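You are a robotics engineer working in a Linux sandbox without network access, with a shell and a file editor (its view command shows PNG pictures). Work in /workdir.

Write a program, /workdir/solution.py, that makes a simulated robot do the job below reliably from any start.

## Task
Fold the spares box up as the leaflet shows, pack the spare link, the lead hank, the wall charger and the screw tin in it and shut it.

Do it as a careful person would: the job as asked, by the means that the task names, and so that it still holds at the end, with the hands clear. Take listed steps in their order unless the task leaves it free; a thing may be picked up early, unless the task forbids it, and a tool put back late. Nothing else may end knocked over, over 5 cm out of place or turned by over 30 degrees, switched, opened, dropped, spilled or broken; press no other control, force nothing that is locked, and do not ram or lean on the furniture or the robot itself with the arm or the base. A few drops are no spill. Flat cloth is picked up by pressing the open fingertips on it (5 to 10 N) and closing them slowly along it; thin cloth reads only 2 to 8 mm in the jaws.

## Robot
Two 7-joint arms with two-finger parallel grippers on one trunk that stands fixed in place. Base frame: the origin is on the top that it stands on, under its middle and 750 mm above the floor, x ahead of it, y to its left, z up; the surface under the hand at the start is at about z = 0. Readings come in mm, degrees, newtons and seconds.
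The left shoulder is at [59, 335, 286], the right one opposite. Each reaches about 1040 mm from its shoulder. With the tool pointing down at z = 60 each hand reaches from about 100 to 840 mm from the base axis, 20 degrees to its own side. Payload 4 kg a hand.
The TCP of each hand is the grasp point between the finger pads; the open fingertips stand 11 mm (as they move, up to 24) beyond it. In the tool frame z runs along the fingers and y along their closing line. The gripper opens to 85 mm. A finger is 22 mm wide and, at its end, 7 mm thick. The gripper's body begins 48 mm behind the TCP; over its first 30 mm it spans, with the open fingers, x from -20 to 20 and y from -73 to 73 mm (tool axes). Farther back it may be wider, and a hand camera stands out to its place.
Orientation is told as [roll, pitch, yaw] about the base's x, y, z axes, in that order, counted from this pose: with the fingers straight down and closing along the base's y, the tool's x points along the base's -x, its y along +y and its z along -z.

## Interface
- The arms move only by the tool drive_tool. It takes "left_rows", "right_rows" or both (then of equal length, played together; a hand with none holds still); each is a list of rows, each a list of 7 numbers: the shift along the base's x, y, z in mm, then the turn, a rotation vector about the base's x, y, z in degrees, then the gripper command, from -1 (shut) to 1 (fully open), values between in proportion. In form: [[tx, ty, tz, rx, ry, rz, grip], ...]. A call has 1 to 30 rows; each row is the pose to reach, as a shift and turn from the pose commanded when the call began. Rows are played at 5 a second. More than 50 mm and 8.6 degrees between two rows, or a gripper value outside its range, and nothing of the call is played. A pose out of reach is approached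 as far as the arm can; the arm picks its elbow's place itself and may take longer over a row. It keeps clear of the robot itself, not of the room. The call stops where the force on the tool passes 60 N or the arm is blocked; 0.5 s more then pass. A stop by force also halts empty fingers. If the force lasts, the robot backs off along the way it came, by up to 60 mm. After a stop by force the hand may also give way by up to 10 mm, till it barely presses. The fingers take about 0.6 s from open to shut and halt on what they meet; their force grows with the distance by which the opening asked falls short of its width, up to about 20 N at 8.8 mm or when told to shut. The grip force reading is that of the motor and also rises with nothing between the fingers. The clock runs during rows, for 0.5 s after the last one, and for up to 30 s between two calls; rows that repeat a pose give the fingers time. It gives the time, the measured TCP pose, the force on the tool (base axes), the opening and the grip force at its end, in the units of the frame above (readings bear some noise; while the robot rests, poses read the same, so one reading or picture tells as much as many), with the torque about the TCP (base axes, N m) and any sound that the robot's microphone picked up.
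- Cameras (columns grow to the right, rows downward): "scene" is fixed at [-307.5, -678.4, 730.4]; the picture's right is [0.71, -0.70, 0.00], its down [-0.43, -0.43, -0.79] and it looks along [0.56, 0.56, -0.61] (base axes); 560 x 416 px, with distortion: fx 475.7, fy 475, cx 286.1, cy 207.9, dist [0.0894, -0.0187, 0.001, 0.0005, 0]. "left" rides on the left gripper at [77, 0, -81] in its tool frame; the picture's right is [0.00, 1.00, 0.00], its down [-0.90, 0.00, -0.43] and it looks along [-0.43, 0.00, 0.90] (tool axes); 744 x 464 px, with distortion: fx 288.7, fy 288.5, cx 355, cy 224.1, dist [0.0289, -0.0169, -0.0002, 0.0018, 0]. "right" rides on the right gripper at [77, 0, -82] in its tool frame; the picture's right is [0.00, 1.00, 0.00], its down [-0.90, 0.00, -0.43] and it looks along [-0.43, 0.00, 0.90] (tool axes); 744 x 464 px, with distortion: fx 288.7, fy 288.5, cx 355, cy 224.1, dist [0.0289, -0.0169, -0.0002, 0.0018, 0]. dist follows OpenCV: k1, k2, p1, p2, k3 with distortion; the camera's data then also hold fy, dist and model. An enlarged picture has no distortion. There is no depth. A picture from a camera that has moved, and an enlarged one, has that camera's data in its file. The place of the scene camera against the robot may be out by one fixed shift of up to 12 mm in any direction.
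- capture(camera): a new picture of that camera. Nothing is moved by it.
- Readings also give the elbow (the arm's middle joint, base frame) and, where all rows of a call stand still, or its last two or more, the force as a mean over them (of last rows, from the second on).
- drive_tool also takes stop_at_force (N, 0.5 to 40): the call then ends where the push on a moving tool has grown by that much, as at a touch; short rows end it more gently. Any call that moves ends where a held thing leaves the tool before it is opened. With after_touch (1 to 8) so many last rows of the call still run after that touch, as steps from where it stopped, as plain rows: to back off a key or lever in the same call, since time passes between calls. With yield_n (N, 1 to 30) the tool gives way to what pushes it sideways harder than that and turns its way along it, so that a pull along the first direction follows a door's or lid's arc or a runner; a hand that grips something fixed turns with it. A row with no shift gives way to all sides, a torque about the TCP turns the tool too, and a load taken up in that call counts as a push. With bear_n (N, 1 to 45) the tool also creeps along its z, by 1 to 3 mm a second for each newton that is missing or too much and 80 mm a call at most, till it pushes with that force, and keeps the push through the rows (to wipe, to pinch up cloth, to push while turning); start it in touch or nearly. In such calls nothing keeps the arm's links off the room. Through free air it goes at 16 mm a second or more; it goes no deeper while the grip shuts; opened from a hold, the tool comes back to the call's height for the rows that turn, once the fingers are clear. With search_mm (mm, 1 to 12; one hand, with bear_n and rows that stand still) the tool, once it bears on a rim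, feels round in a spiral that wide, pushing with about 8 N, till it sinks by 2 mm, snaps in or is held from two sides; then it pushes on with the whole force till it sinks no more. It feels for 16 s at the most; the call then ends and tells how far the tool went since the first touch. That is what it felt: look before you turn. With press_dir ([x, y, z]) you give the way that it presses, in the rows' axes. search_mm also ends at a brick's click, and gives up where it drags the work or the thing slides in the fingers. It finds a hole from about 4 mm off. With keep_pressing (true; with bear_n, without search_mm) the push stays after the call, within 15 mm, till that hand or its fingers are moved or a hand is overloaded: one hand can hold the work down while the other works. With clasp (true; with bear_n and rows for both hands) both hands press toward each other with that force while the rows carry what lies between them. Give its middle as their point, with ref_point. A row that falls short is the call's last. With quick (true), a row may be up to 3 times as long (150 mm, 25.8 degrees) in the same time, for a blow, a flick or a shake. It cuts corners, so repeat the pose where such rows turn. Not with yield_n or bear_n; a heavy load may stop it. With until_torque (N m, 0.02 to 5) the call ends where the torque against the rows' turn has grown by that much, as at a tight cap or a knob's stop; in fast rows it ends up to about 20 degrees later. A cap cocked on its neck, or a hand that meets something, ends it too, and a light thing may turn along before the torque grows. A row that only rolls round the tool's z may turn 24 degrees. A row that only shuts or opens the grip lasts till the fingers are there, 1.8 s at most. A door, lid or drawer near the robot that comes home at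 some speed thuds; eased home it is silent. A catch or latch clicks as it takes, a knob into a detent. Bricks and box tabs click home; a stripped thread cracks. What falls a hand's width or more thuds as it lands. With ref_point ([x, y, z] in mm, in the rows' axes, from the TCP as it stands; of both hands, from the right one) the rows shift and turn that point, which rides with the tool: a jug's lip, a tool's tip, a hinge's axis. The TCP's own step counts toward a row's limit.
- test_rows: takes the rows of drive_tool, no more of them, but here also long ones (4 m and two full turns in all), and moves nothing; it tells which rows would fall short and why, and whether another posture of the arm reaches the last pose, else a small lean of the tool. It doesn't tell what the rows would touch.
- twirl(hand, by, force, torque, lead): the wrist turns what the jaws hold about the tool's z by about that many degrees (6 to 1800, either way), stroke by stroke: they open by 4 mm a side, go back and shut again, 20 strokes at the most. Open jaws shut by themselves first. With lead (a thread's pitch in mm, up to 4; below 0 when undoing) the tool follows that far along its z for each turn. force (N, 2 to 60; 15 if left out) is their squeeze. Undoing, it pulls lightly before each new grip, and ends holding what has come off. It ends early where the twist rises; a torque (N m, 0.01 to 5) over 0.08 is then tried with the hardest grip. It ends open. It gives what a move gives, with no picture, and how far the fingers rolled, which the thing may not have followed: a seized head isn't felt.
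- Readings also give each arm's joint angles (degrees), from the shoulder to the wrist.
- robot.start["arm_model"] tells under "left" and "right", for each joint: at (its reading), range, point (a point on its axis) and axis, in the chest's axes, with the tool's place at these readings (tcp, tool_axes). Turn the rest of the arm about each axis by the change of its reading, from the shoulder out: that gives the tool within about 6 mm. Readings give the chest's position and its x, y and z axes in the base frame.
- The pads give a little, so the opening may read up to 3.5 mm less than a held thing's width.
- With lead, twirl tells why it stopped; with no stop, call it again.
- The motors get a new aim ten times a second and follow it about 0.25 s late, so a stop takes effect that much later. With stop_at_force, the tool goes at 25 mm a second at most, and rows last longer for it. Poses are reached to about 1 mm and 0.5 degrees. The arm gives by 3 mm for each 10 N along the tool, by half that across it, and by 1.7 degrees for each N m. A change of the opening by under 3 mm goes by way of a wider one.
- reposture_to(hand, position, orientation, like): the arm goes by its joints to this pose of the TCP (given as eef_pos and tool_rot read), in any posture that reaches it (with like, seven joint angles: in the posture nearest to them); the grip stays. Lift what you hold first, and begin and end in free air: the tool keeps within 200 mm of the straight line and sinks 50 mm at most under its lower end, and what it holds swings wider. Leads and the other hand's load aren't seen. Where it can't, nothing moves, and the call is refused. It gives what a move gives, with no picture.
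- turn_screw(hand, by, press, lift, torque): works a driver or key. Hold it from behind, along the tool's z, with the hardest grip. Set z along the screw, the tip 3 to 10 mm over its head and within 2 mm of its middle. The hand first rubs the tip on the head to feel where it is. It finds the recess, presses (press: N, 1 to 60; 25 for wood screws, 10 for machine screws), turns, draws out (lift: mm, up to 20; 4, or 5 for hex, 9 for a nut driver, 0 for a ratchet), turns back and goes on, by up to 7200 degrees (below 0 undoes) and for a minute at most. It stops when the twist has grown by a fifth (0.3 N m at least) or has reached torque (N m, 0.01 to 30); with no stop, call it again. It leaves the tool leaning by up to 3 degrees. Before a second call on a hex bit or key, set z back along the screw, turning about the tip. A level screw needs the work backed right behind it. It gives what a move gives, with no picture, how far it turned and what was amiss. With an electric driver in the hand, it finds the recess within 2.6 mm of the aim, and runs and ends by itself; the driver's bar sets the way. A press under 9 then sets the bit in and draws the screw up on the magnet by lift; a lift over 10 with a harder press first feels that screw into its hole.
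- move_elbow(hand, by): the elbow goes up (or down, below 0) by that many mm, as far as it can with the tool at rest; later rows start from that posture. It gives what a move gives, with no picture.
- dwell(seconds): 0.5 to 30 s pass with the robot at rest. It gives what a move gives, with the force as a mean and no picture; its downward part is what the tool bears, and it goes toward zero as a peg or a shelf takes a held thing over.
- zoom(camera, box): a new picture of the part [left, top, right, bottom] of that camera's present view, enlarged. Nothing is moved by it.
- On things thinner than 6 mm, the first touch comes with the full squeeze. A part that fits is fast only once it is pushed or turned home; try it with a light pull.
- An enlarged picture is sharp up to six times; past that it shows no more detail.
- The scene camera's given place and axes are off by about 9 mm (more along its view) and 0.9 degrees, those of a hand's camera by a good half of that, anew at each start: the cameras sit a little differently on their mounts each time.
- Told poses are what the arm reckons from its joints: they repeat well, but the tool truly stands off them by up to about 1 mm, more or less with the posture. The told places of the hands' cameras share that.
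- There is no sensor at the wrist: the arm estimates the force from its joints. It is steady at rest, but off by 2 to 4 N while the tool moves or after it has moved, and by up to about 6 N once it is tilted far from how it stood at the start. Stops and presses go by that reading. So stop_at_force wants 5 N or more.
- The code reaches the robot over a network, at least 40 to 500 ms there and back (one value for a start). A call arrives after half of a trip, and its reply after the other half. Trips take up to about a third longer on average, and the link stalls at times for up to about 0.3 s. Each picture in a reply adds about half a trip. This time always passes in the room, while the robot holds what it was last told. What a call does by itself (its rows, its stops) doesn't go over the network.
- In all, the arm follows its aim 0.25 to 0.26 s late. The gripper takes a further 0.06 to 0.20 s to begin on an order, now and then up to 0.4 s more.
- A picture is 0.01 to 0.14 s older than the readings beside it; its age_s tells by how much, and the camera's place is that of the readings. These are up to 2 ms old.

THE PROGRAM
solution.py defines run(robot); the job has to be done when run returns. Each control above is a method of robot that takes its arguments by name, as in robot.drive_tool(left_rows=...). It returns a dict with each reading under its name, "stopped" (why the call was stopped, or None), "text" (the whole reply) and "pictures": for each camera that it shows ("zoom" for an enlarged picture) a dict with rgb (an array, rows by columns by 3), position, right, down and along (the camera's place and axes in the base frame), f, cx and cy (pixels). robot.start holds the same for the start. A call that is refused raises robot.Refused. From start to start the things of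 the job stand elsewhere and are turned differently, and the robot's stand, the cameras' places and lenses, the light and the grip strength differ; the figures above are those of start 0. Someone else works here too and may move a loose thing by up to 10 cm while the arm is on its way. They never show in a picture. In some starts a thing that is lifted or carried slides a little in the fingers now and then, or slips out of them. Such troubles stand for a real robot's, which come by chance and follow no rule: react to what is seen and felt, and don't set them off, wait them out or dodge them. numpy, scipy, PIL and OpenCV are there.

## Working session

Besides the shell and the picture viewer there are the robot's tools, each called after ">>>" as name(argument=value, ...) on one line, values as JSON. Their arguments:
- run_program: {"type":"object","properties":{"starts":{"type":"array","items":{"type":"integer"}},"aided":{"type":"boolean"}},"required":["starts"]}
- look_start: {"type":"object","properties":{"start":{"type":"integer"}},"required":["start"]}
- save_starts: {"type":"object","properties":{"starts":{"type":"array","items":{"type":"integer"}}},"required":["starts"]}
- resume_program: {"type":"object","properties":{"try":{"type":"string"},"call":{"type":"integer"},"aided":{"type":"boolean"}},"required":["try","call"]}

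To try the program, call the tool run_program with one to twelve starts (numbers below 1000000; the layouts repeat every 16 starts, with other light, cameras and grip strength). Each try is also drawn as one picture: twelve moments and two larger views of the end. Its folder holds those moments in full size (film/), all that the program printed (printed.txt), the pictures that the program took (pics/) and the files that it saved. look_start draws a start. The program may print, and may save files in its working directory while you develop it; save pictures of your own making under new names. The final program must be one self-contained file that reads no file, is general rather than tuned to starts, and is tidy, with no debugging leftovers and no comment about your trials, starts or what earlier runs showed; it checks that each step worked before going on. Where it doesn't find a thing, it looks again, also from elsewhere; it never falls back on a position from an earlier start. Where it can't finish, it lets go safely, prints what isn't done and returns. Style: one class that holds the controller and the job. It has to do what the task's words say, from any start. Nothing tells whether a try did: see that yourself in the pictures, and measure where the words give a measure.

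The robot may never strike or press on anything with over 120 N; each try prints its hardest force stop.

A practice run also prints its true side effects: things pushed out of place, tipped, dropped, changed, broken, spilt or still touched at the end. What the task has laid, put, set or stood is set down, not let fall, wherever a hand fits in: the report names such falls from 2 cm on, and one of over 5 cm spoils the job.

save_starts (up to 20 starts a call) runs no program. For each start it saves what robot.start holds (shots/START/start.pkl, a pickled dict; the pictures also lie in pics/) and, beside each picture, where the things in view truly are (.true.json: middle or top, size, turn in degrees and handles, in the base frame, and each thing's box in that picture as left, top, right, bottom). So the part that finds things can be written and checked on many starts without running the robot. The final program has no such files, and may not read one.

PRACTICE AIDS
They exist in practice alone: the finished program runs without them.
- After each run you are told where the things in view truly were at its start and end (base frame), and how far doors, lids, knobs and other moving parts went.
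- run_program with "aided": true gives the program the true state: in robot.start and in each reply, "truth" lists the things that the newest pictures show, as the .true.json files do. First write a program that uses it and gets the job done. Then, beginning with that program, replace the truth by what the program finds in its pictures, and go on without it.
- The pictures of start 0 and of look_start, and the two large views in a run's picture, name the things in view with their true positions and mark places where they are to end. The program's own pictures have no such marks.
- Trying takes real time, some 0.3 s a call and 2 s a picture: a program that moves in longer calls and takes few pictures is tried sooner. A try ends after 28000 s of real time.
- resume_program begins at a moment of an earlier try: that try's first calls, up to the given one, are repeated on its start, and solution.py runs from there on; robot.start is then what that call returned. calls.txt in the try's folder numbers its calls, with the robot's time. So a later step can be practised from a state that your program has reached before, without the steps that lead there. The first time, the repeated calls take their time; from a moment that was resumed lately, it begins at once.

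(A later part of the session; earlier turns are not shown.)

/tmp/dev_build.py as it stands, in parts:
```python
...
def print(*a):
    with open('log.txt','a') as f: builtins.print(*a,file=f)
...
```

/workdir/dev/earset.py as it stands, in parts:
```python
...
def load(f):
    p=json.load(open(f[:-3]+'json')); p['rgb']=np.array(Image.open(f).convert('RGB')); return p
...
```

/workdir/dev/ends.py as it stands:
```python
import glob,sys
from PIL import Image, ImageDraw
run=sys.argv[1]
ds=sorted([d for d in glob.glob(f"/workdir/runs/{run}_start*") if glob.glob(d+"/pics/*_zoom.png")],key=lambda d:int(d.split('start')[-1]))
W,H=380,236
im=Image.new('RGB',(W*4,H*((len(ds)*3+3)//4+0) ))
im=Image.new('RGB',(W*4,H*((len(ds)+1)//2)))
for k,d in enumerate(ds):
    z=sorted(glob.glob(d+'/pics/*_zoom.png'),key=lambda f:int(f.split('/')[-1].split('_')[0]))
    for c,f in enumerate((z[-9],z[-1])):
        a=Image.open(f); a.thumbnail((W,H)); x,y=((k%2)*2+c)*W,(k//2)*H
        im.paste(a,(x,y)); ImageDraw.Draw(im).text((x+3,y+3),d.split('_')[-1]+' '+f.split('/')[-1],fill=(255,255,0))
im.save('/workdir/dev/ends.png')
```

>>> run_program(starts=[237,242,243,234,238,241,244,248])

```text
start 237: the program ran to its end; ended at 1213 s after 548 calls; force stops 0; side effects: none; picture: runs/101_start237/film.png
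truly, at the start (base frame, mm): spares box middle [190.0, -43.0, 2.0], turned -70.0 degrees; spare link middle [65.0, 154.0, 8.0], turned 12.0 degrees; spares box inside top [192.0, -43.0, 3.0], turned -70.0 degrees; lead hank middle [247.0, 180.0, 11.0], turned 1.0 degrees; wall charger middle [-1.0, -185.0, 11.0], turned -109.0 degrees; screw tin middle [169.0, -275.0, 9.0], turned -112.0 degrees; spares box lid middle [347.0, 13.0, 2.0], turned to -0.0 degrees (shut 90.0, open 0.0); box leaflet middle [318.0, -416.0, 133.0], turned -92.0 degrees; spares box lid flap middle [418.0, 39.0, 2.0], turned to 0.0 degrees (shut 90.0, open 0.0); spares box left lid wing middle [313.0, 114.0, 2.0], turned to 0.0 degrees (shut 90.0, open 0.0); spares box back wall middle [271.0, -14.0, 2.0], turned to -0.0 degrees (shut 90.0, open 0.0); spares box right lid wing middle [385.0, -86.0, 2.0], turned to 0.0 degrees (shut 90.0, open 0.0); spares box left back ear middle [231.0, 94.0, 2.0], turned to 0.0 degrees (shut 90.0, open 0.0); spares box right back ear middle [310.0, -123.0, 2.0], turned to 0.0 degrees (shut 90.0, open 0.0); spares box right side middle [230.0, -152.0, 2.0], turned to 0.0 degrees (shut 90.0, open 0.0); spares box left side middle [151.0, 65.0, 2.0], turned to 0.0 degrees (shut 90.0, open 0.0)
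truly, at the end (base frame, mm): spares box middle [201.0, 37.0, 2.0], turned -89.0 degrees; spares box inside top [203.0, 37.0, 3.0], turned -89.0 degrees; spares box left lid wing middle [202.0, 129.0, 25.0], turned to 86.9 degrees (shut 90.0, open 0.0); spares box left side middle [200.0, 133.0, 21.0], turned to 89.4 degrees (shut 90.0, open 0.0); spares box lid middle [206.0, 37.0, 39.0], turned to 90.1 degrees (shut 90.0, open 0.0); spares box right lid wing middle [205.0, -56.0, 25.0], turned to 86.9 degrees (shut 90.0, open 0.0); spares box right side middle [203.0, -60.0, 21.0], turned to 89.4 degrees (shut 90.0, open 0.0); spares box wall top middle [138.0, 36.0, 39.0], turned to 92.6 degrees (shut 90.0, open 0.0); spares box right back ear middle [266.0, -37.0, 21.0], turned to 90.1 degrees (shut 90.0, open 0.0); spares box back wall middle [268.0, 38.0, 21.0], turned to 90.6 degrees (shut 90.0, open 0.0); box leaflet middle [318.0, -416.0, 133.0], turned -92.0 degrees; spares box lid flap middle [145.0, 36.0, 23.0], turned to 90.2 degrees (shut 90.0, open 0.0); spares box right front ear middle [139.0, -38.0, 21.0], turned to 89.5 degrees (shut 90.0, open 0.0); spares box inner wall middle [142.0, 36.0, 21.0], turned to 86.4 degrees (shut 90.0, open 0.0); spares box front wall middle [134.0, 35.0, 21.0], turned to 89.2 degrees (shut 90.0, open 0.0)
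truly, parts that move: spares box lid turns from 90 (shut) to 0 (open) degrees: -0 at the start, -0.1 to 90.1 on the way, 90.1 at the end; spares box lid flap turns from 90 (shut) to 0 (open) degrees: 0 at the start, -0.1 to 172 on the way, 90.2 at the end; spares box left lid wing turns from 90 (shut) to 0 (open) degrees: 0 at the start, -0.1 to 93 on the way, 86.9 at the end; spares box back wall turns from 90 (shut) to 0 (open) degrees: -0 at the start, -1.2 to 90.7 on the way, 90.6 at the end; spares box right lid wing turns from 90 (shut) to 0 (open) degrees: 0 at the start, 0 to 94.9 on the way, 86.9 at the end; spares box left back ear turns from 90 (shut) to 0 (open) degrees: 0 at the start, -77.9 to 172 on the way, 90.1 at the end; spares box right back ear turns from 90 (shut) to 0 (open) degrees: 0 at the start, -78.6 to 172 on the way, 90.1 at the end; spares box right side turns from 90 (shut) to 0 (open) degrees: 0 at the start, 0 to 160.8 on the way, 89.4 at the end
The box is folded, packed and shut.

start 242: the program ran to its end; ended at 1366 s after 521 calls; force stops 0; side effects: none; picture: runs/101_start242/film.png
truly, at the start (base frame, mm): spares box middle [161.0, -3.0, 2.0], turned 91.0 degrees; spare link middle [208.0, -195.0, 8.0], turned 178.0 degrees; spares box inside top [159.0, -3.0, 3.0], turned 91.0 degrees; lead hank middle [42.0, -208.0, 11.0], turned 150.0 degrees; wall charger middle [270.0, 207.0, 11.0], turned 126.0 degrees; screw tin middle [88.0, 246.0, 9.0], turned 84.0 degrees; spares box left front ear middle [249.0, -117.0, 2.0], turned to 0.0 degrees (shut 90.0, open 0.0); spares box inner wall middle [291.0, -1.0, 2.0], turned to 0.0 degrees (shut 90.0, open 0.0); spares box wall top middle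 [269.0, -2.0, 2.0], turned to -0.0 degrees (shut 90.0, open 0.0); spares box front wall middle [247.0, -2.0, 2.0], turned to -0.0 degrees (shut 90.0, open 0.0); spares box right front ear middle [246.0, 113.0, 2.0], turned to 0.0 degrees (shut 90.0, open 0.0); spares box left side middle [162.0, -119.0, 2.0], turned to 0.0 degrees (shut 90.0, open 0.0); spares box right side middle [159.0, 113.0, 2.0], turned to 0.0 degrees (shut 90.0, open 0.0); spares box left back ear middle [77.0, -119.0, 2.0], turned to 0.0 degrees (shut 90.0, open 0.0)
truly, at the end (base frame, mm): spares box middle [210.0, 36.0, 2.0], turned -89.0 degrees; spares box inside top [212.0, 36.0, 3.0], turned -89.0 degrees; spares box left lid wing middle [210.0, 129.0, 25.0], turned to 86.8 degrees (shut 90.0, open 0.0); spares box left side middle [207.0, 133.0, 21.0], turned to 88.9 degrees (shut 90.0, open 0.0); spares box lid middle [214.0, 36.0, 39.0], turned to 90.0 degrees (shut 90.0, open 0.0); spares box right lid wing middle [214.0, -57.0, 25.0], turned to 86.8 degrees (shut 90.0, open 0.0); spares box right side middle [212.0, -61.0, 21.0], turned to 88.9 degrees (shut 90.0, open 0.0); spares box wall top middle [146.0, 34.0, 40.0], turned to 89.1 degrees (shut 90.0, open 0.0); spares box lid flap middle [154.0, 34.0, 23.0], turned to 91.1 degrees (shut 90.0, open 0.0); spares box right front ear middle [148.0, -39.0, 21.0], turned to 89.5 degrees (shut 90.0, open 0.0); spares box right back ear middle [275.0, -38.0, 21.0], turned to 90.1 degrees (shut 90.0, open 0.0); spares box inner wall middle [150.0, 34.0, 21.0], turned to 89.8 degrees (shut 90.0, open 0.0); spares box back wall middle [276.0, 38.0, 21.0], turned to 90.7 degrees (shut 90.0, open 0.0); spares box front wall middle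 [143.0, 34.0, 21.0], turned to 89.2 degrees (shut 90.0, open 0.0)
truly, parts that move: spares box left front ear turns from 90 (shut) to 0 (open) degrees: 0 at the start, -70.1 to 161.9 on the way, 89.5 at the end; spares box inner wall turns from 90 (shut) to 0 (open) degrees: 0 at the start, 0 to 149.5 on the way, 89.8 at the end; spares box wall top turns from 90 (shut) to 0 (open) degrees: -0 at the start, -0 to 91.9 on the way, 89.1 at the end; spares box front wall turns from 90 (shut) to 0 (open) degrees: -0 at the start, -0.2 to 90.8 on the way, 89.2 at the end; spares box right front ear turns from 90 (shut) to 0 (open) degrees: 0 at the start, -72.2 to 163.4 on the way, 89.5 at the end; spares box left side turns from 90 (shut) to 0 (open) degrees: 0 at the start, 0 to 159.4 on the way, 88.9 at the end; spares box right side turns from 90 (shut) to 0 (open) degrees: 0 at the start, 0 to 159.9 on the way, 88.9 at the end; spares box left back ear turns from 90 (shut) to 0 (open) degrees: 0 at the start, -70 to 172 on the way, 90.1 at the end
The box is folded, packed and shut.

start 243: the program ran to its end; ended at 1356 s after 547 calls; force stops 0; side effects: none; picture: runs/101_start243/film.png
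truly, at the start (base frame, mm): spares box middle [166.0, -21.0, 2.0], turned 86.0 degrees; spare link middle [236.0, -241.0, 8.0], turned 164.0 degrees; spares box inside top [165.0, -21.0, 3.0], turned 86.0 degrees; lead hank middle [43.0, -214.0, 11.0], turned 146.0 degrees; wall charger middle [152.0, 163.0, 11.0], turned 111.0 degrees; screw tin middle [73.0, 227.0, 9.0], turned 84.0 degrees; spares box right front ear middle [262.0, 87.0, 2.0], turned to 0.0 degrees (shut 90.0, open 0.0); spares box inner wall middle [296.0, -31.0, 2.0], turned to 0.0 degrees (shut 90.0, open 0.0); spares box left front ear middle [244.0, -143.0, 2.0], turned to 0.0 degrees (shut 90.0, open 0.0); spares box wall top middle [274.0, -30.0, 2.0], turned to -0.0 degrees (shut 90.0, open 0.0); spares box front wall middle [252.0, -28.0, 2.0], turned to -0.0 degrees (shut 90.0, open 0.0); spares box right side middle [175.0, 94.0, 2.0], turned to 0.0 degrees (shut 90.0, open 0.0)
truly, at the end (base frame, mm): spares box middle [209.0, 35.0, 2.0], turned -89.0 degrees; spares box inside top [211.0, 35.0, 3.0], turned -89.0 degrees; spares box left lid wing middle [210.0, 128.0, 25.0], turned to 86.9 degrees (shut 90.0, open 0.0); spares box left side middle [208.0, 132.0, 21.0], turned to 89.2 degrees (shut 90.0, open 0.0); spares box lid middle [214.0, 35.0, 39.0], turned to 90.0 degrees (shut 90.0, open 0.0); spares box right lid wing middle [212.0, -57.0, 25.0], turned to 86.9 degrees (shut 90.0, open 0.0); spares box right side middle [210.0, -62.0, 21.0], turned to 89.2 degrees (shut 90.0, open 0.0); spares box wall top middle [146.0, 34.0, 40.0], turned to 88.6 degrees (shut 90.0, open 0.0); spares box lid flap middle [153.0, 35.0, 23.0], turned to 90.6 degrees (shut 90.0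, open 0.0); spares box right back ear middle [273.0, -39.0, 21.0], turned to 90.1 degrees (shut 90.0, open 0.0); spares box right front ear middle [147.0, -39.0, 21.0], turned to 89.5 degrees (shut 90.0, open 0.0); spares box inner wall middle [149.0, 35.0, 21.0], turned to 90.4 degrees (shut 90.0, open 0.0); spares box back wall middle [275.0, 36.0, 21.0], turned to 90.7 degrees (shut 90.0, open 0.0); spares box front wall middle [142.0, 34.0, 21.0], turned to 89.2 degrees (shut 90.0, open 0.0); box leaflet middle [-113.0, 340.0, 133.0], turned 94.0 degrees
truly, parts that move: spares box right front ear turns from 90 (shut) to 0 (open) degrees: 0 at the start, -78.6 to 165.9 on the way, 89.5 at the end; spares box inner wall turns from 90 (shut) to 0 (open) degrees: 0 at the start, 0 to 154.4 on the way, 90.4 at the end; spares box left front ear turns from 90 (shut) to 0 (open) degrees: 0 at the start, -78.4 to 165.1 on the way, 89.5 at the end; spares box wall top turns from 90 (shut) to 0 (open) degrees: -0 at the start, -0.1 to 91.2 on the way, 88.6 at the end; spares box front wall turns from 90 (shut) to 0 (open) degrees: -0 at the start, -0.4 to 90.8 on the way, 89.2 at the end; spares box right side turns from 90 (shut) to 0 (open) degrees: 0 at the start, 0 to 160.8 on the way, 89.2 at the end; spares box left side turns from 90 (shut) to 0 (open) degrees: 0 at the start, 0 to 160.7 on the way, 89.2 at the end; spares box left back ear turns from 90 (shut) to 0 (open) degrees: 0 at the start, -78.3 to 171.5 on the way, 90.1 at the end
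The box is folded, packed and shut.

start 234: the program ran to its end; ended at 1489 s after 588 calls; force stops 1, the hardest at 60 N; side effects: none; picture: runs/101_start234/film.png
truly, at the start (base frame, mm): spares box middle [136.0, -2.0, 2.0], turned 92.0 degrees; spare link middle [177.0, -259.0, 8.0], turned -150.0 degrees; spares box inside top [134.0, -2.0, 3.0], turned 92.0 degrees; lead hank middle [41.0, -251.0, 11.0], turned 178.0 degrees; wall charger middle [218.0, 193.0, 11.0], turned 129.0 degrees; screw tin middle [133.0, 185.0, 9.0], turned 99.0 degrees; spares box inner wall middle [266.0, 2.0, 2.0], turned to 0.0 degrees (shut 90.0, open 0.0); spares box right front ear middle [219.0, 116.0, 2.0], turned to 0.0 degrees (shut 90.0, open 0.0); spares box wall top middle [244.0, 1.0, 2.0], turned to -0.0 degrees (shut 90.0, open 0.0); spares box front wall middle [222.0, 0.0, 2.0], turned to -0.0 degrees (shut 90.0, open 0.0); spares box left front ear middle [226.0, -115.0, 2.0], turned to 0.0 degrees (shut 90.0, open 0.0); spares box right side middle [133.0, 113.0, 2.0], turned to 0.0 degrees (shut 90.0, open 0.0)
truly, at the end (base frame, mm): spares box middle [211.0, 36.0, 2.0], turned -89.0 degrees; spares box inside top [212.0, 36.0, 3.0], turned -89.0 degrees; spares box left lid wing middle [212.0, 129.0, 25.0], turned to 86.8 degrees (shut 90.0, open 0.0); spares box left side middle [209.0, 133.0, 21.0], turned to 89.1 degrees (shut 90.0, open 0.0); spares box lid middle [215.0, 36.0, 39.0], turned to 89.8 degrees (shut 90.0, open 0.0); spares box right lid wing middle [214.0, -57.0, 25.0], turned to 86.8 degrees (shut 90.0, open 0.0); spares box right side middle [212.0, -61.0, 21.0], turned to 89.1 degrees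 (shut 90.0, open 0.0); spares box wall top middle [147.0, 35.0, 40.0], turned to 90.3 degrees (shut 90.0, open 0.0); spares box lid flap middle [154.0, 35.0, 24.0], turned to 90.5 degrees (shut 90.0, open 0.0); spares box right front ear middle [148.0, -38.0, 21.0], turned to 89.5 degrees (shut 90.0, open 0.0); spares box right back ear middle [275.0, -38.0, 21.0], turned to 90.1 degrees (shut 90.0, open 0.0); spares box inner wall middle [151.0, 35.0, 21.0], turned to 88.6 degrees (shut 90.0, open 0.0); spares box back wall middle [277.0, 37.0, 21.0], turned to 90.7 degrees (shut 90.0, open 0.0); spares box front wall middle [144.0, 35.0, 21.0], turned to 89.2 degrees (shut 90.0, open 0.0)
truly, parts that move: spares box inner wall turns from 90 (shut) to 0 (open) degrees: 0 at the start, 0 to 151.4 on the way, 88.6 at the end; spares box right front ear turns from 90 (shut) to 0 (open) degrees: 0 at the start, -78 to 159.5 on the way, 89.5 at the end; spares box wall top turns from 90 (shut) to 0 (open) degrees: -0 at the start, -0 to 93 on the way, 90.3 at the end; spares box front wall turns from 90 (shut) to 0 (open) degrees: -0 at the start, -0.2 to 90.8 on the way, 89.2 at the end; spares box left front ear turns from 90 (shut) to 0 (open) degrees: 0 at the start, -77.6 to 166.4 on the way, 89.5 at the end; spares box right side turns from 90 (shut) to 0 (open) degrees: 0 at the start, 0 to 160.6 on the way, 89.1 at the end; spares box right back ear turns from 90 (shut) to 0 (open) degrees: 0 at the start, -77.9 to 172 on the way, 90.1 at the end; spares box back wall turns from 90 (shut) to 0 (open) degrees: -0 at the start, -2.9 to 90.7 on the way, 90.7 at the end
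While trying to pack the lead hank: the left hand has no free way.
While trying to shut the lid: stopped in row 4 (right hand): the force on the tool passed its limit at 60 N (the readings are from after the stop); the commanded pose is now the measured one.
The box is folded, packed and shut.

start 238: the program ran to its end; ended at 1587 s after 625 calls; force stops 0; side effects: none; picture: runs/101_start238/film.png
truly, at the start (base frame, mm): spares box middle [186.0, -5.0, 2.0], turned 84.0 degrees; spare link middle [175.0, -209.0, 8.0], turned -146.0 degrees; spares box inside top [185.0, -4.0, 3.0], turned 84.0 degrees; lead hank middle [20.0, -185.0, 11.0], turned -179.0 degrees; wall charger middle [170.0, 177.0, 11.0], turned 86.0 degrees; screw tin middle [118.0, 194.0, 9.0], turned 93.0 degrees; spares box right front ear middle [285.0, 101.0, 2.0], turned to 0.0 degrees (shut 90.0, open 0.0); spares box left front ear middle [260.0, -129.0, 2.0], turned to 0.0 degrees (shut 90.0, open 0.0); spares box inner wall middle [316.0, -19.0, 2.0], turned to 0.0 degrees (shut 90.0, open 0.0); spares box wall top middle [294.0, -16.0, 2.0], turned to -0.0 degrees (shut 90.0, open 0.0); spares box right side middle [199.0, 110.0, 2.0], turned to 0.0 degrees (shut 90.0, open 0.0); spares box front wall middle [272.0, -14.0, 2.0], turned to -0.0 degrees (shut 90.0, open 0.0); spares box left side middle [174.0, -120.0, 2.0], turned to 0.0 degrees (shut 90.0, open 0.0); spares box right back ear middle [114.0, 119.0, 2.0], turned to 0.0 degrees (shut 90.0, open 0.0)
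truly, at the end (base frame, mm): spares box middle [210.0, 35.0, 2.0], turned -89.0 degrees; spares box inside top [212.0, 35.0, 3.0], turned -89.0 degrees; spares box left lid wing middle [211.0, 127.0, 25.0], turned to 86.9 degrees (shut 90.0, open 0.0); spares box left side middle [209.0, 131.0, 21.0], turned to 89.2 degrees (shut 90.0, open 0.0); spares box lid middle [215.0, 35.0, 39.0], turned to 90.0 degrees (shut 90.0, open 0.0); spares box right lid wing middle [213.0, -58.0, 25.0], turned to 86.9 degrees (shut 90.0, open 0.0); spares box right side middle [211.0, -62.0, 21.0], turned to 89.2 degrees (shut 90.0, open 0.0); spares box wall top middle [147.0, 34.0, 40.0], turned to 88.9 degrees (shut 90.0, open 0.0); spares box lid flap middle [154.0, 34.0, 23.0], turned to 90.4 degrees (shut 90.0, open 0.0); spares box right front ear middle [148.0, -39.0, 21.0], turned to 89.5 degrees (shut 90.0, open 0.0); spares box right back ear middle [274.0, -39.0, 21.0], turned to 90.1 degrees (shut 90.0, open 0.0); spares box inner wall middle [150.0, 34.0, 21.0], turned to 90.1 degrees (shut 90.0, open 0.0); spares box back wall middle [276.0, 36.0, 21.0], turned to 90.6 degrees (shut 90.0, open 0.0); spares box front wall middle [143.0, 34.0, 21.0], turned to 89.2 degrees (shut 90.0, open 0.0); box leaflet middle [-123.0, 339.0, 133.0], turned 89.0 degrees
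truly, parts that move: spares box right front ear turns from 90 (shut) to 0 (open) degrees: 0 at the start, -78.6 to 164.8 on the way, 89.5 at the end; spares box left front ear turns from 90 (shut) to 0 (open) degrees: 0 at the start, -73.5 to 164.9 on the way, 89.5 at the end; spares box inner wall turns from 90 (shut) to 0 (open) degrees: 0 at the start, 0 to 154.8 on the way, 90.1 at the end; spares box wall top turns from 90 (shut) to 0 (open) degrees: -0 at the start, -0 to 89.9 on the way, 88.9 at the end; spares box right side turns from 90 (shut) to 0 (open) degrees: 0 at the start, 0 to 160.8 on the way, 89.2 at the end; spares box front wall turns from 90 (shut) to 0 (open) degrees: -0 at the start, -0.3 to 90.8 on the way, 89.2 at the end; spares box left side turns from 90 (shut) to 0 (open) degrees: 0 at the start, 0 to 160.1 on the way, 89.2 at the end; spares box right back ear turns from 90 (shut) to 0 (open) degrees: 0 at the start, -78.5 to 172 on the way, 90.1 at the end
While trying to fold the front wall: the inner wall has not rolled over.
While trying to pack the spare link: the hand has missed the spare link.
The box is folded, packed and shut.

start 241: the program ran to its end; ended at 944 s after 454 calls; force stops 0; side effects: none; picture: runs/101_start241/film.png
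truly, at the start (base frame, mm): spares box middle [195.0, 44.0, 2.0], turned -90.0 degrees; spare link middle [9.0, 217.0, 8.0], turned 17.0 degrees; spares box inside top [196.0, 44.0, 3.0], turned -90.0 degrees; lead hank middle [255.0, 259.0, 11.0], turned 26.0 degrees; wall charger middle [68.0, -147.0, 11.0], turned -50.0 degrees; screw tin middle [149.0, -161.0, 9.0], turned -74.0 degrees; spares box right lid wing middle [363.0, -63.0, 2.0], turned to 0.0 degrees (shut 90.0, open 0.0); box leaflet middle [340.0, -305.0, 133.0], turned -92.0 degrees; spares box right back ear middle [279.0, -72.0, 2.0], turned to 0.0 degrees (shut 90.0, open 0.0); spares box lid middle [361.0, 43.0, 2.0], turned to -0.0 degrees (shut 90.0, open 0.0); spares box lid flap middle [437.0, 43.0, 2.0], turned to 0.0 degrees (shut 90.0, open 0.0); spares box back wall middle [280.0, 44.0, 2.0], turned to -0.0 degrees (shut 90.0, open 0.0); spares box right side middle [194.0, -71.0, 2.0], turned to 0.0 degrees (shut 90.0, open 0.0); spares box left lid wing middle [364.0, 149.0, 2.0], turned to 0.0 degrees (shut 90.0, open 0.0); spares box left back ear middle [280.0, 159.0, 2.0], turned to 0.0 degrees (shut 90.0, open 0.0); spares box right front ear middle [107.0, -71.0, 2.0], turned to 0.0 degrees (shut 90.0, open 0.0)
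truly, at the end (base frame, mm): spares box middle [154.0, 86.0, 2.0], turned -85.0 degrees; spare link middle [40.0, 287.0, 8.0], turned 13.0 degrees; spares box inside top [155.0, 87.0, 3.0], turned -85.0 degrees; lead hank middle [255.0, 259.0, 11.0], turned 26.0 degrees; wall charger middle [68.0, -147.0, 11.0], turned -50.0 degrees; screw tin middle [149.0, -161.0, 9.0], turned -74.0 degrees; spares box left side middle [146.0, 183.0, 21.0], turned to 89.6 degrees (shut 90.0, open 0.0); spares box wall top middle [90.0, 81.0, 40.0], turned to 87.8 degrees (shut 90.0, open 0.0); spares box front wall middle [87.0, 81.0, 21.0], turned to 89.2 degrees (shut 90.0, open 0.0); spares box inner wall middle [94.0, 82.0, 21.0], turned to 91.1 degrees (shut 90.0, open 0.0); spares box left back ear middle [211.0, 166.0, 21.0], turned to 89.2 degrees (shut 90.0, open 0.0); spares box back wall middle [239.0, 93.0, 2.0], turned to -0.2 degrees (shut 90.0, open 0.0); spares box left lid wing middle [314.0, 201.0, 12.0], turned to 46.9 degrees (shut 90.0, open 0.0); spares box right side middle [161.0, -10.0, 21.0], turned to 88.9 degrees (shut 90.0, open 0.0); spares box right back ear middle [223.0, 17.0, 21.0], turned to 88.7 degrees (shut 90.0, open 0.0); spares box lid middle [319.0, 99.0, 2.0], turned to 0.1 degrees (shut 90.0, open 0.0)
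truly, parts that move: spares box right lid wing turns from 90 (shut) to 0 (open) degrees: 0 at the start, 0 to 81.1 on the way, 39.9 at the end; spares box right back ear turns from 90 (shut) to 0 (open) degrees: 0 at the start, -71.9 to 172 on the way, 88.7 at the end; spares box lid turns from 90 (shut) to 0 (open) degrees: -0 at the start, -0.1 to 0.2 on the way, 0.1 at the end; spares box lid flap turns from 90 (shut) to 0 (open) degrees: 0 at the start, 0 to 172 on the way, 90.3 at the end; spares box back wall turns from 90 (shut) to 0 (open) degrees: -0 at the start, -0.4 to 0.4 on the way, -0.2 at the end; spares box right side turns from 90 (shut) to 0 (open) degrees: 0 at the start, 0 to 159.8 on the way, 88.9 at the end; spares box left lid wing turns from 90 (shut) to 0 (open) degrees: 0 at the start, 0 to 93.6 on the way, 46.9 at the end; spares box left back ear turns from 90 (shut) to 0 (open) degrees: 0 at the start, -76.7 to 172 on the way, 89.2 at the end
While trying to pack the spare link: the hand has missed the spare link.
While trying to pack the spare link: the spare link is no longer where it was seen.
While trying to pack the spare link: the spare link is no longer where it was seen.
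While trying to pack the spare link: the right hand has no free way.
While trying to pack the spare link: an arm cannot reach its pose.
While trying to pack the spare link: an arm cannot reach its pose.
While trying to pack the spare link: an arm cannot reach its pose.
While trying to pack the spare link: an arm cannot reach its pose.
While trying to pack the spare link: an arm cannot reach its pose.
Giving up: could not pack the spare link. Not done: pack the things, shut the box.

start 244: the program ran to its end; ended at 1328 s after 519 calls; force stops 0; side effects: none; picture: runs/101_start244/film.png
truly, at the start (base frame, mm): spares box middle [197.0, -7.0, 2.0], turned -102.0 degrees; spare link middle [16.0, 170.0, 8.0], turned 26.0 degrees; spares box inside top [199.0, -8.0, 3.0], turned -102.0 degrees; lead hank middle [154.0, 215.0, 11.0], turned -15.0 degrees; screw tin middle [186.0, -190.0, 9.0], turned -91.0 degrees; spares box right lid wing middle [340.0, -146.0, 2.0], turned to 0.0 degrees (shut 90.0, open 0.0); spares box right back ear middle [256.0, -138.0, 2.0], turned to 0.0 degrees (shut 90.0, open 0.0); spares box lid middle [360.0, -42.0, 2.0], turned to -0.0 degrees (shut 90.0, open 0.0); box leaflet middle [357.0, -409.0, 133.0], turned -82.0 degrees; spares box lid flap middle [434.0, -58.0, 2.0], turned to 0.0 degrees (shut 90.0, open 0.0); spares box back wall middle [281.0, -25.0, 2.0], turned to -0.0 degrees (shut 90.0, open 0.0); spares box right side middle [173.0, -120.0, 2.0], turned to 0.0 degrees (shut 90.0, open 0.0); spares box left lid wing middle [384.0, 61.0, 2.0], turned to 0.0 degrees (shut 90.0, open 0.0); spares box right front ear middle [88.0, -102.0, 2.0], turned to 0.0 degrees (shut 90.0, open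 0.0); spares box left back ear middle [304.0, 88.0, 2.0], turned to 0.0 degrees (shut 90.0, open 0.0); spares box front wall middle [113.0, 11.0, 2.0], turned to -0.0 degrees (shut 90.0, open 0.0)
truly, at the end (base frame, mm): spares box middle [199.0, 34.0, 2.0], turned -90.0 degrees; spares box inside top [201.0, 34.0, 3.0], turned -90.0 degrees; spares box left lid wing middle [202.0, 127.0, 25.0], turned to 86.8 degrees (shut 90.0, open 0.0); spares box left side middle [199.0, 131.0, 21.0], turned to 88.9 degrees (shut 90.0, open 0.0); spares box lid middle [204.0, 34.0, 39.0], turned to 90.1 degrees (shut 90.0, open 0.0); spares box right lid wing middle [201.0, -58.0, 25.0], turned to 86.8 degrees (shut 90.0, open 0.0); spares box right side middle [199.0, -63.0, 21.0], turned to 88.9 degrees (shut 90.0, open 0.0); spares box wall top middle [136.0, 34.0, 40.0], turned to 87.7 degrees (shut 90.0, open 0.0); spares box right back ear middle [262.0, -41.0, 21.0], turned to 90.9 degrees (shut 90.0, open 0.0); spares box lid flap middle [143.0, 34.0, 23.0], turned to 91.7 degrees (shut 90.0, open 0.0); spares box back wall middle [266.0, 34.0, 21.0], turned to 90.7 degrees (shut 90.0, open 0.0); spares box right front ear middle [136.0, -39.0, 21.0], turned to 89.5 degrees (shut 90.0, open 0.0); spares box inner wall middle [140.0, 34.0, 21.0], turned to 91.2 degrees (shut 90.0, open 0.0); spares box front wall middle [132.0, 34.0, 21.0], turned to 89.2 degrees (shut 90.0, open 0.0); box leaflet middle [357.0, -409.0, 133.0], turned -82.0 degrees
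truly, parts that move: spares box right lid wing turns from 90 (shut) to 0 (open) degrees: 0 at the start, 0 to 86.8 on the way, 86.8 at the end; spares box right back ear turns from 90 (shut) to 0 (open) degrees: 0 at the start, -63.1 to 172 on the way, 90.9 at the end; spares box lid turns from 90 (shut) to 0 (open) degrees: -0 at the start, -0.2 to 90.1 on the way, 90.1 at the end; spares box lid flap turns from 90 (shut) to 0 (open) degrees: 0 at the start, 0 to 172 on the way, 91.7 at the end; spares box back wall turns from 90 (shut) to 0 (open) degrees: -0 at the start, -0.6 to 90.7 on the way, 90.7 at the end; spares box right side turns from 90 (shut) to 0 (open) degrees: 0 at the start, 0 to 157.2 on the way, 88.9 at the end; spares box left lid wing turns from 90 (shut) to 0 (open) degrees: 0 at the start, 0 to 100.6 on the way, 86.8 at the end; spares box right front ear turns from 90 (shut) to 0 (open) degrees: 0 at the start, -63.2 to 162.4 on the way, 89.5 at the end
The box is folded, packed and shut.

start 248: the program ran to its end; ended at 1190 s after 544 calls; force stops 2, the hardest at 60 N; side effects: none; picture: runs/101_start248/film.png
truly, at the start (base frame, mm): spares box middle [165.0, -33.0, 2.0], turned -81.0 degrees; spare link middle [16.0, 169.0, 8.0], turned 32.0 degrees; lead hank middle [164.0, 216.0, 11.0], turned -6.0 degrees; wall charger middle [7.0, -178.0, 11.0], turned -107.0 degrees; screw tin middle [167.0, -264.0, 9.0], turned -126.0 degrees; spares box left lid wing middle [314.0, 99.0, 2.0], turned to 0.0 degrees (shut 90.0, open 0.0); spares box lid flap middle [404.0, 6.0, 2.0], turned to 0.0 degrees (shut 90.0, open 0.0); box leaflet middle [346.0, -382.0, 133.0], turned -80.0 degrees; spares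 box lid middle [329.0, -6.0, 2.0], turned to -0.0 degrees (shut 90.0, open 0.0); spares box left back ear middle [230.0, 95.0, 2.0], turned to 0.0 degrees (shut 90.0, open 0.0); spares box back wall middle [250.0, -19.0, 2.0], turned to -0.0 degrees (shut 90.0, open 0.0); spares box right lid wing middle [349.0, -110.0, 2.0], turned to 0.0 degrees (shut 90.0, open 0.0); spares box right back ear middle [267.0, -133.0, 2.0], turned to 0.0 degrees (shut 90.0, open 0.0); spares box left side middle [146.0, 81.0, 2.0], turned to 0.0 degrees (shut 90.0, open 0.0); spares box right side middle [184.0, -147.0, 2.0], turned to 0.0 degrees (shut 90.0, open 0.0)
truly, at the end (base frame, mm): spares box middle [212.0, 36.0, 2.0], turned -89.0 degrees; spares box inside top [213.0, 36.0, 3.0], turned -89.0 degrees; spares box left lid wing middle [213.0, 129.0, 25.0], turned to 86.9 degrees (shut 90.0, open 0.0); spares box left side middle [211.0, 133.0, 21.0], turned to 89.3 degrees (shut 90.0, open 0.0); spares box lid middle [216.0, 36.0, 39.0], turned to 89.9 degrees (shut 90.0, open 0.0); spares box right lid wing middle [215.0, -56.0, 25.0], turned to 86.9 degrees (shut 90.0, open 0.0); spares box wall top middle [148.0, 36.0, 39.0], turned to 92.5 degrees (shut 90.0, open 0.0); spares box right side middle [213.0, -60.0, 21.0], turned to 89.3 degrees (shut 90.0, open 0.0); box leaflet middle [346.0, -382.0, 133.0], turned -80.0 degrees; spares box lid flap middle [155.0, 36.0, 24.0], turned to 90.4 degrees (shut 90.0, open 0.0); spares box inner wall middle [152.0, 36.0, 21.0], turned to 86.5 degrees (shut 90.0, open 0.0); spares box right front ear middle [149.0, -37.0, 21.0], turned to 89.5 degrees (shut 90.0, open 0.0); spares box right back ear middle [276.0, -38.0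, 21.0], turned to 90.1 degrees (shut 90.0, open 0.0); spares box front wall middle [145.0, 36.0, 21.0], turned to 89.2 degrees (shut 90.0, open 0.0); spares box back wall middle [278.0, 37.0, 21.0], turned to 90.7 degrees (shut 90.0, open 0.0)
truly, parts that move: spares box left lid wing turns from 90 (shut) to 0 (open) degrees: 0 at the start, -0.1 to 92.4 on the way, 86.9 at the end; spares box lid flap turns from 90 (shut) to 0 (open) degrees: 0 at the start, -0.2 to 172 on the way, 90.4 at the end; spares box lid turns from 90 (shut) to 0 (open) degrees: -0 at the start, -0.3 to 89.9 on the way, 89.9 at the end; spares box left back ear turns from 90 (shut) to 0 (open) degrees: 0 at the start, -70.8 to 172 on the way, 90.1 at the end; spares box back wall turns from 90 (shut) to 0 (open) degrees: -0 at the start, -0.8 to 90.7 on the way, 90.7 at the end; spares box right lid wing turns from 90 (shut) to 0 (open) degrees: 0 at the start, 0 to 96.7 on the way, 86.9 at the end; spares box right back ear turns from 90 (shut) to 0 (open) degrees: 0 at the start, -78.1 to 172 on the way, 90.1 at the end; spares box left side turns from 90 (shut) to 0 (open) degrees: 0 at the start, 0 to 159.7 on the way, 89.3 at the end
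While trying to fold the inner wall: stopped in row 2 (right hand): the force on the tool passed its limit at 60 N (the readings are from after the stop); the commanded pose is now the measured one.
While trying to fold the front wall: stopped in row 7 (right hand): the force on the tool passed its limit at 60 N (the readings are from after the stop); the commanded pose is now the measured one.
The box is folded, packed and shut.
```

```bash
cd /workdir; cat src/e_things.py; tail -130 runs/101_start241/calls.txt | awk '{printf "%s:%s:%s ",$1,$2,substr($4,1,4)}'; ls runs/101_start241/pics/*.png | tail -60 | xargs -n1 basename | tr '\n' ' '
```

```text
    # ------------------------------------------------------------------ carrying the things

    def way_out(self, name, others):
        """The least shift along the table that takes a thing clear of the robot, the wall and the leaflet."""
        shifts = np.array([[(*spin((far, 0), a), 0, 0) for a in range(0, 360, 20)] for far in range(0, 90, 6)])
        bodies = thing_balls(name, self.things[name]) + shifts[:, :, None]
        apart = gaps(bodies, others)
        rooms = np.where(apart >= min(apart[0, 0], 0), self.free_room(bodies), -np.inf)
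        far = np.minimum(rooms.max(1), 12).argmax()
        return shifts[far, rooms[far].argmax(), :2]

    def plan_carry(self, name, goals):
        """The best (hand, poses, width) to take a thing to one of the goals (x, y, angle, z), or None."""
        length, width, height = THINGS[name][0]
        start = self.things[name]
        others = [self.box_balls(20), *[thing_balls(other, pose) for other, pose in self.things.items() if other != name]]
        near, tall = [*others, self.box_balls(0)], self.box_balls(CARRY_Z - 2)
        out = self.way_out(name, np.vstack(near))
        if length == width:
            grips = [(0, a, width) for a in range(0, 360, 30)]
        elif length < 60:
            grips = [(0, a, length if a % 180 else width) for a in range(0, 360, 90)]
        else:
            grips = [(u, a, width) for a in (0, 180) for u in (0, 14, -14, 28, -28)]
        leans = itertools.product((0, 10, 20, 27, 34, 41, 48, 55, -10, -20, -27, -34, -41, -48, -55), (0, 7, 14, 21, -7, -14, -21))
        options = []
        for hand, (u, a, span), lean in itertools.product(HANDS, grips, leans):
            rise = span / 2 * abs(sin(lean[1]))     # of the upper fingertip over the middle
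            z = max(height / 4, 4 + rise) + 0.1 * abs(lean[0])
            if z + rise > height - 5:
                continue
            grip = tip_pose([u, 0, z], a, spin(lean, a), span)
            take = placed(hand, grip, start)
            way_in = [changed(take, opening=span + 16, z=z) for z in (take[2], TRAVEL_Z)]
            body = hand_balls(way_in[0])[0]
            room = min(self.room(hand, way_in).min(), (body[:, 2] - body[:, 3])[body[:, 3] > 12].min())
            room = min(room, self.clearance(hand, way_in, near)) if room > -4 else room
            cost = 0.3 * abs(lean[0]) + 0.7 * abs(lean[1]) + 0.3 * abs(u) + 0.01 * np.linalg.norm(self.home(hand)[:2] - take[:2])
            cost += 0.3 * (span - width) + 12 * sum(hand == other and np.abs(take - pose)[3:6].max() < 13 for other, pose in self.shunned)
            if room > -4:
                options.append((2 * min(room, 12) - cost, cost, room, hand, grip, take, span, a))
        best, top = None, -np.inf
        for bound, cost, room, hand, grip, take, span, a in sorted(options, key=lambda option: -option[0]):
            if bound <= top:
                break
            room = min(room, *[from_pole(hand, changed(take, z=z)) - 12 for z in (take[2], TRAVEL_Z)])
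            in_hand = from_base(start, take[[0, 1, 3]])
            for goal, flip in itertools.product(goals if room > -4 else (), (0, 180)):
                if bound <= top:
                    break
                end = np.array([*goal[:2], goal[2] + flip - (a if length == width else 0)])
                put = placed(hand, grip, end) + [0, 0, goal[3] - 1, 0, 0, 0, 0]
                drawn = take + [*out, 3, 0, 0, 0, 0]
                up, over = (changed(pose, z=take[2] + CARRY_Z) for pose in (drawn, put))
                beside = to_base([from_base(put, self.box)[0], np.sign(from_base(take, self.box)[1]) * 165], self.box)
                ways = [[up, over]] + [[up, changed(pose, x=beside[0], y=beside[1]), over] for pose in (over, up)]
                for way in ways:
                    path = in_steps(up, way, 25)
                    for pose in path:       # the lean turns with the hand, so that the thing stays level
                        pose[4:6] = spin(take[4:6], pose[3] - take[3])
                    load = np.vstack([thing_balls(name, (*to_base(in_hand, pose[[0, 1, 3]]), start[2] + pose[3] - take[3]), CARRY_Z)
                                      for pose in path])
                    least = min(room, self.clearance(hand, [*path, put], [tall]), gaps(load, tall),
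                                self.clearance(hand, [changed(put, opening=span + 10)], others) + 6,
                                self.free_room(load))
                    score = 2 * min(least, 12) - cost - 0.01 * abs(put[3] - take[3]) - 0.5 * (len(way) - 2)
                    if least > -4 and score > top:
                        best, top = (hand, np.array([take, drawn, *path, put]), span), score
        return best

    def carry(self, name, goals):
        """Take a thing and set it down at one of the goals, or else where it can be taken anew."""
        if name not in self.things:
            raise Trouble(f'the {name} is not to be seen')
        for _ in range(4):
            plan = self.plan_carry(name, goals) or self.plan_carry(name, self.free_spots(name, [self.box]))
            if plan is None:
                raise Trouble(f'no hand can carry the {name}')
            hand, path, span = plan
            self.shunned.append((hand, path[0].copy()))
            self.make_way(hand, path)
            self.travel(hand, changed(path[0], z=120, opening=span + 16))
            pose, clear = seek_thing([self.view(hand)], name, self.things[name][:2], (110, 110))
            shift = np.linalg.norm(pose[:2] - self.things[name][:2])
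            if clear < (FAINT if shift < 25 else 1):
                raise Trouble(f'the {name} is no longer where it was seen')
            if shift < 3.5 and abs(wrap(pose[2] - self.things[name][2], 180)) < 5:
                break
            self.shunned.pop()
            self.things[name] = pose
        else:
            raise Trouble(f'the {name} does not stay where it was seen')
        take = changed(path[0], opening=span + 16)
        self.go(hand, [changed(take, z=take[2] + 26)])
        if self.go(hand, [take], stop_at_force=15):
            raise Trouble(f'a finger has met something beside the {name}')
        path[:, 6] = 0
        self.go(hand, [path[0]] * 4)
        held = self.state[hand + '_gripper_width']
        if not 0.6 * span < held < span + 6:
            self.go(hand, [take] * 3)
            raise Trouble(f'the hand has missed the {name}')
        self.load = hand
        self.go(hand, path[1:-1], 25, carrying=True)
        if abs(self.state[hand + '_gripper_width'] - held) > 6:
            raise Slipped(f'the {name} has slipped')
        self.go(hand, [changed(path[-1], z=path[-1, 2] + 24)], carrying=True)
        self.set_down(hand, path[-1, 2])
        self.shunned = []
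        self.go_home(hand)

    def set_down(self, hand, z):
        """Lower what the hand holds until it stands, then let go of it."""
        self.go(hand, [changed(self.aim[hand], z=z)], carrying=True, stop_at_force=10)
        self.load = None
        self.go(hand, [changed(self.aim[hand], opening=min(self.state[hand + '_gripper_width'] + 11, 85))] * 3)

    def card_zone(self, boxes):
        """Balls along the outline of the card at these poses, as high as the things' middles."""
        points = np.vstack([to_base(self.footprint(), box) for box in boxes])
        return np.column_stack([points, np.full((len(points), 2), (10, 0))])

    def free_spots(self, name, boxes):
        """Places on the table for a thing, nearest first, that leave room for the box at these poses."""
        taken = np.vstack([self.card_zone([*boxes, self.box]), *[thing_balls(*item) for item in self.things.items()]])
        spots = []
        for spot in itertools.product(range(150, int(self.edge_x) - 70, 25), range(-300, 301, 15), (0, 90), [0]):
            body = thing_balls(name, spot)
            if gaps(body, taken) > 35 and np.abs(body[:, 1] - boxes[-1][1]).min() > 200 and self.box_room(body[:, :2], np.zeros(3)) > 60:
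                spots.append(spot)
        return sorted(spots, key=lambda spot: np.linalg.norm(self.things[name][:2] - spot[:2]))[:16]

    def clear_table(self, boxes, balls=None):
        """Lay aside what the box would meet at these poses, or the fingers. True if there was any."""
        now, then = (self.card_zone(poses) for poses in ([self.box], boxes))
        for name, pose in self.things.items():
            body = thing_balls(name, pose)
            in_the_way = gaps(body, then) < min(3, gaps(body, now) - 1) or (balls is not None and gaps(body, balls) < 0)
            if in_the_way and name not in self.packed + self.doubtful and self.plan_carry(name, spots := self.free_spots(name, boxes)):
                self.carry(name, spots)
                return True
        return False
310:662.9:repo 311:675.4:repo 312:676.6:repo 313:676.7:capt 314:676.8:capt 315:677.0:zoom 316:677.1:zoom 317:682.8:repo 318:686.0:repo 319:687.4:driv 320:687.4:capt 321:688.7:driv 322:690.1:driv 323:693.4:driv 324:694.6:driv 325:696.8:driv 326:700.4:repo 327:703.6:repo 328:703.7:capt 329:703.8:capt 330:703.9:zoom 331:704.1:zoom 332:719.9:repo 333:720.9:driv 334:721.0:capt 335:723.0:driv 336:723.8:driv 337:725.9:repo 338:728.4:repo 339:730.3:driv 340:733.6:driv 341:734.7:driv 342:736.7:driv 343:738.0:driv 344:740.2:driv 345:742.8:driv 346:744.8:driv 347:746.7:driv 348:748.5:repo 349:750.8:repo 350:752.1:driv 351:765.1:repo 352:765.2:capt 353:765.3:capt 354:765.4:zoom 355:765.5:zoom 356:772.7:repo 357:774.5:repo 358:775.4:driv 359:775.5:capt 360:777.5:driv 361:778.3:driv 362:793.4:repo 363:795.3:driv 364:798.6:driv 365:800.6:driv 366:802.0:driv 367:804.2:driv 368:806.8:driv 369:808.7:driv 370:810.7:driv 371:825.8:repo 372:827.4:driv 373:829.2:repo 374:832.5:repo 375:832.7:capt 376:832.8:capt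 377:832.9:zoom 378:833.1:zoom 379:839.0:repo 380:842.6:repo 381:844.1:repo 382:845.6:driv 383:845.7:capt 384:848.4:driv 385:849.3:repo 386:850.3:driv 387:850.4:capt 388:851.5:driv 389:853.1:driv 390:854.7:driv 391:856.3:driv 392:857.7:driv 393:859.0:driv 394:860.6:repo 395:864.3:repo 396:866.4:repo 397:867.6:repo 398:869.0:driv 399:870.9:repo 400:870.9:capt 401:871.0:capt 402:871.2:zoom 403:871.3:zoom 404:878.0:repo 405:885.8:repo 406:887.9:repo 407:889.2:driv 408:889.3:capt 409:890.9:driv 410:891.6:driv 411:894.8:repo 412:902.4:repo 413:903.8:driv 414:906.7:repo 415:906.8:capt 416:906.9:capt 417:907.0:zoom 418:907.2:zoom 419:914.1:repo 420:916.2:repo 421:918.8:repo 422:922.7:repo 423:924.1:repo 424:925.5:driv 425:925.6:capt 426:927.1:driv 427:927.9:driv 428:931.2:driv 429:932.0:driv 430:933.8:driv 431:934.5:driv 432:936.1:driv 433:936.9:driv 434:938.5:driv 435:939.2:driv 436:940.6:driv 437:941.4:driv 438:942.8:driv 439:943.5:driv 210_right.png 211_zoom.png 212_zoom.png 215_right.png 238_left.png 239_right.png 240_zoom.png 241_zoom.png 245_left.png 252_left.png 253_right.png 254_zoom.png 255_zoom.png 260_right.png 268_left.png 269_right.png 270_zoom.png 271_zoom.png 275_left.png 282_left.png 283_right.png 284_zoom.png 285_zoom.png 290_right.png 327_left.png 328_right.png 329_zoom.png 330_zoom.png 336_right.png 356_left.png 357_right.png 358_zoom.png 359_zoom.png 363_right.png 371_left.png 372_right.png 373_zoom.png 374_zoom.png 378_left.png 397_left.png 398_right.png 399_zoom.png 400_zoom.png 404_right.png 421_left.png 422_right.png 423_zoom.png 424_zoom.png 429_right.png 434_right.png 447_left.png 448_right.png 449_zoom.png 450_zoom.png 455_left.png 466_left.png 467_right.png 468_zoom.png 469_zoom.png 476_right.png 
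```

View /workdir/runs/101_start241/film.png

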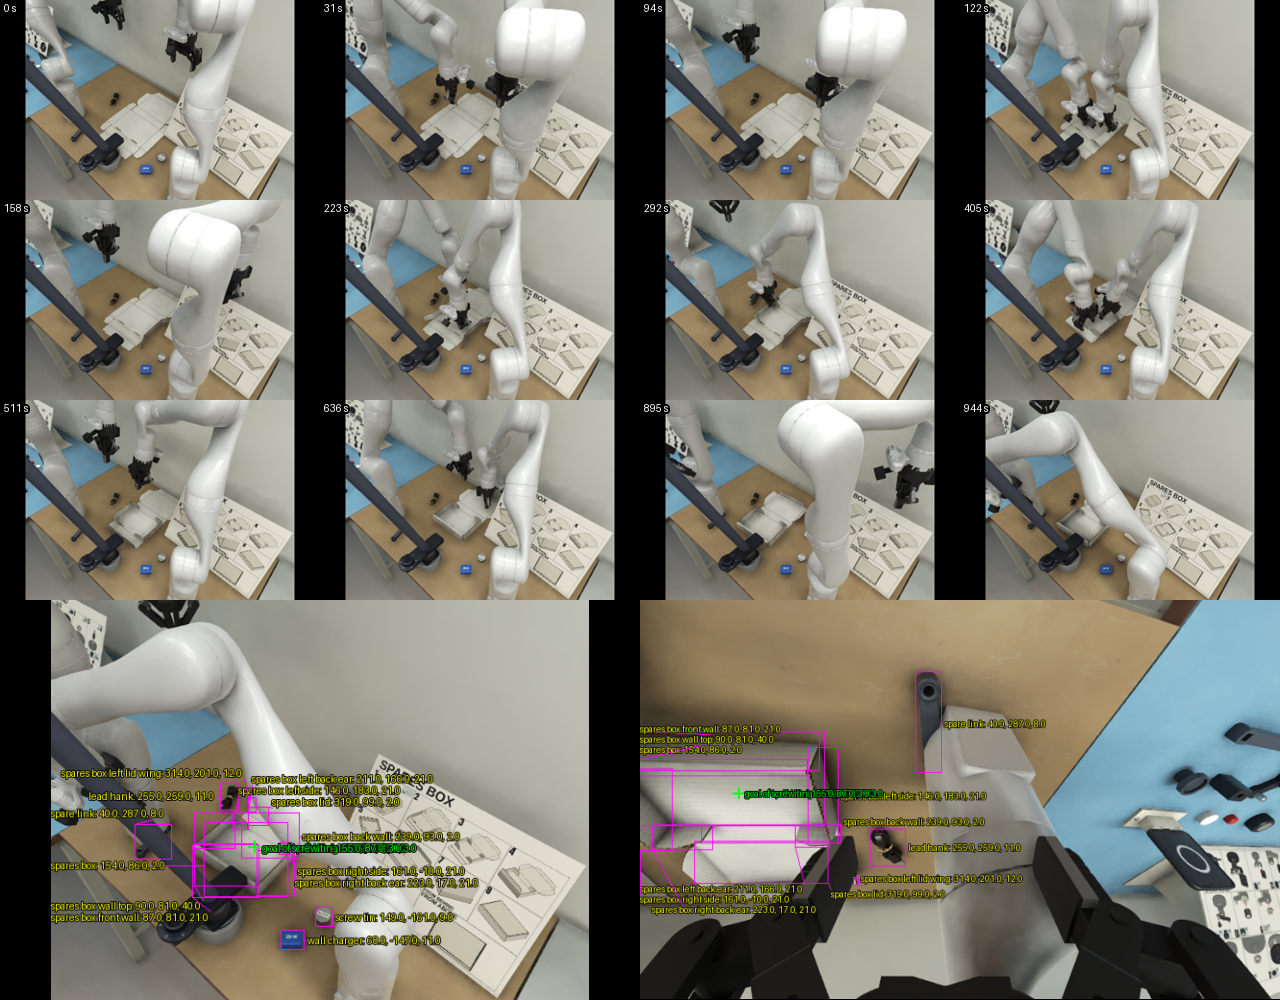

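```bash
cd /workdir; python3 - <<'EOF'
from PIL import Image, ImageDraw
import json
d='runs/101_start241/pics/'
fs=['421_left','429_right','434_right','447_left','448_right','455_left','466_left','467_right','476_right']
W=Image.new('RGB',(620*3,387*3))
for i,f in enumerate(fs):
    im=Image.open(d+f+'.png').convert('RGB').resize((620,387)); ImageDraw.Draw(im).text((5,5),f,fill='red'); W.paste(im,(620*(i%3),387*(i//3)))
    p=json.load(open(d+f+'.json')); print(f,p['position'],p['along'],p['right'])
W.save('dev/seq241.png')
EOF
ls runs/101_start241; ls runs/101_start241/film; python3 dev/ends.py 101
```

```text
421_left [151.4, 190.5, 426.5] [0.2364, -0.0026, -0.9717] [0.0026, 1.0, -0.0022]
429_right [-63.4, 189.7, 200.8] [0.4095, 0.1313, -0.9029] [-0.3083, 0.9513, -0.0014]
434_right [-66.2, 195.7, 200.9] [0.4141, 0.1152, -0.9029] [-0.2715, 0.9624, -0.0018]
447_left [151.1, 190.3, 427.1] [0.2326, -0.0034, -0.9725] [0.0044, 1.0, -0.0024]
448_right [151.9, -190.2, 425.6] [0.2349, -0.0013, -0.9721] [0.0009, 1.0, -0.0011]
455_left [-107.8, 251.4, 145.3] [0.8433, 0.1836, -0.505] [-0.2104, 0.9776, 0.0042]
466_left [152.0, 190.1, 426.5] [0.2327, 0.0044, -0.9725] [0.0002, 1.0, 0.0047]
467_right [150.8, -189.8, 425.8] [0.2363, -0.0004, -0.9716] [0.0061, 1.0, 0.001]
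476_right [-90.8, 244.9, 169.9] [0.679, 0.2443, -0.6923] [-0.2273, 0.9667, 0.1181]
calls.txt
film
film.png
pics
printed.txt
solution.py
00_0s.png
01_31s.png
02_94s.png
03_122s.png
04_158s.png
05_223s.png
06_292s.png
07_405s.png
08_511s.png
09_636s.png
10_895s.png
11_944s.png
```

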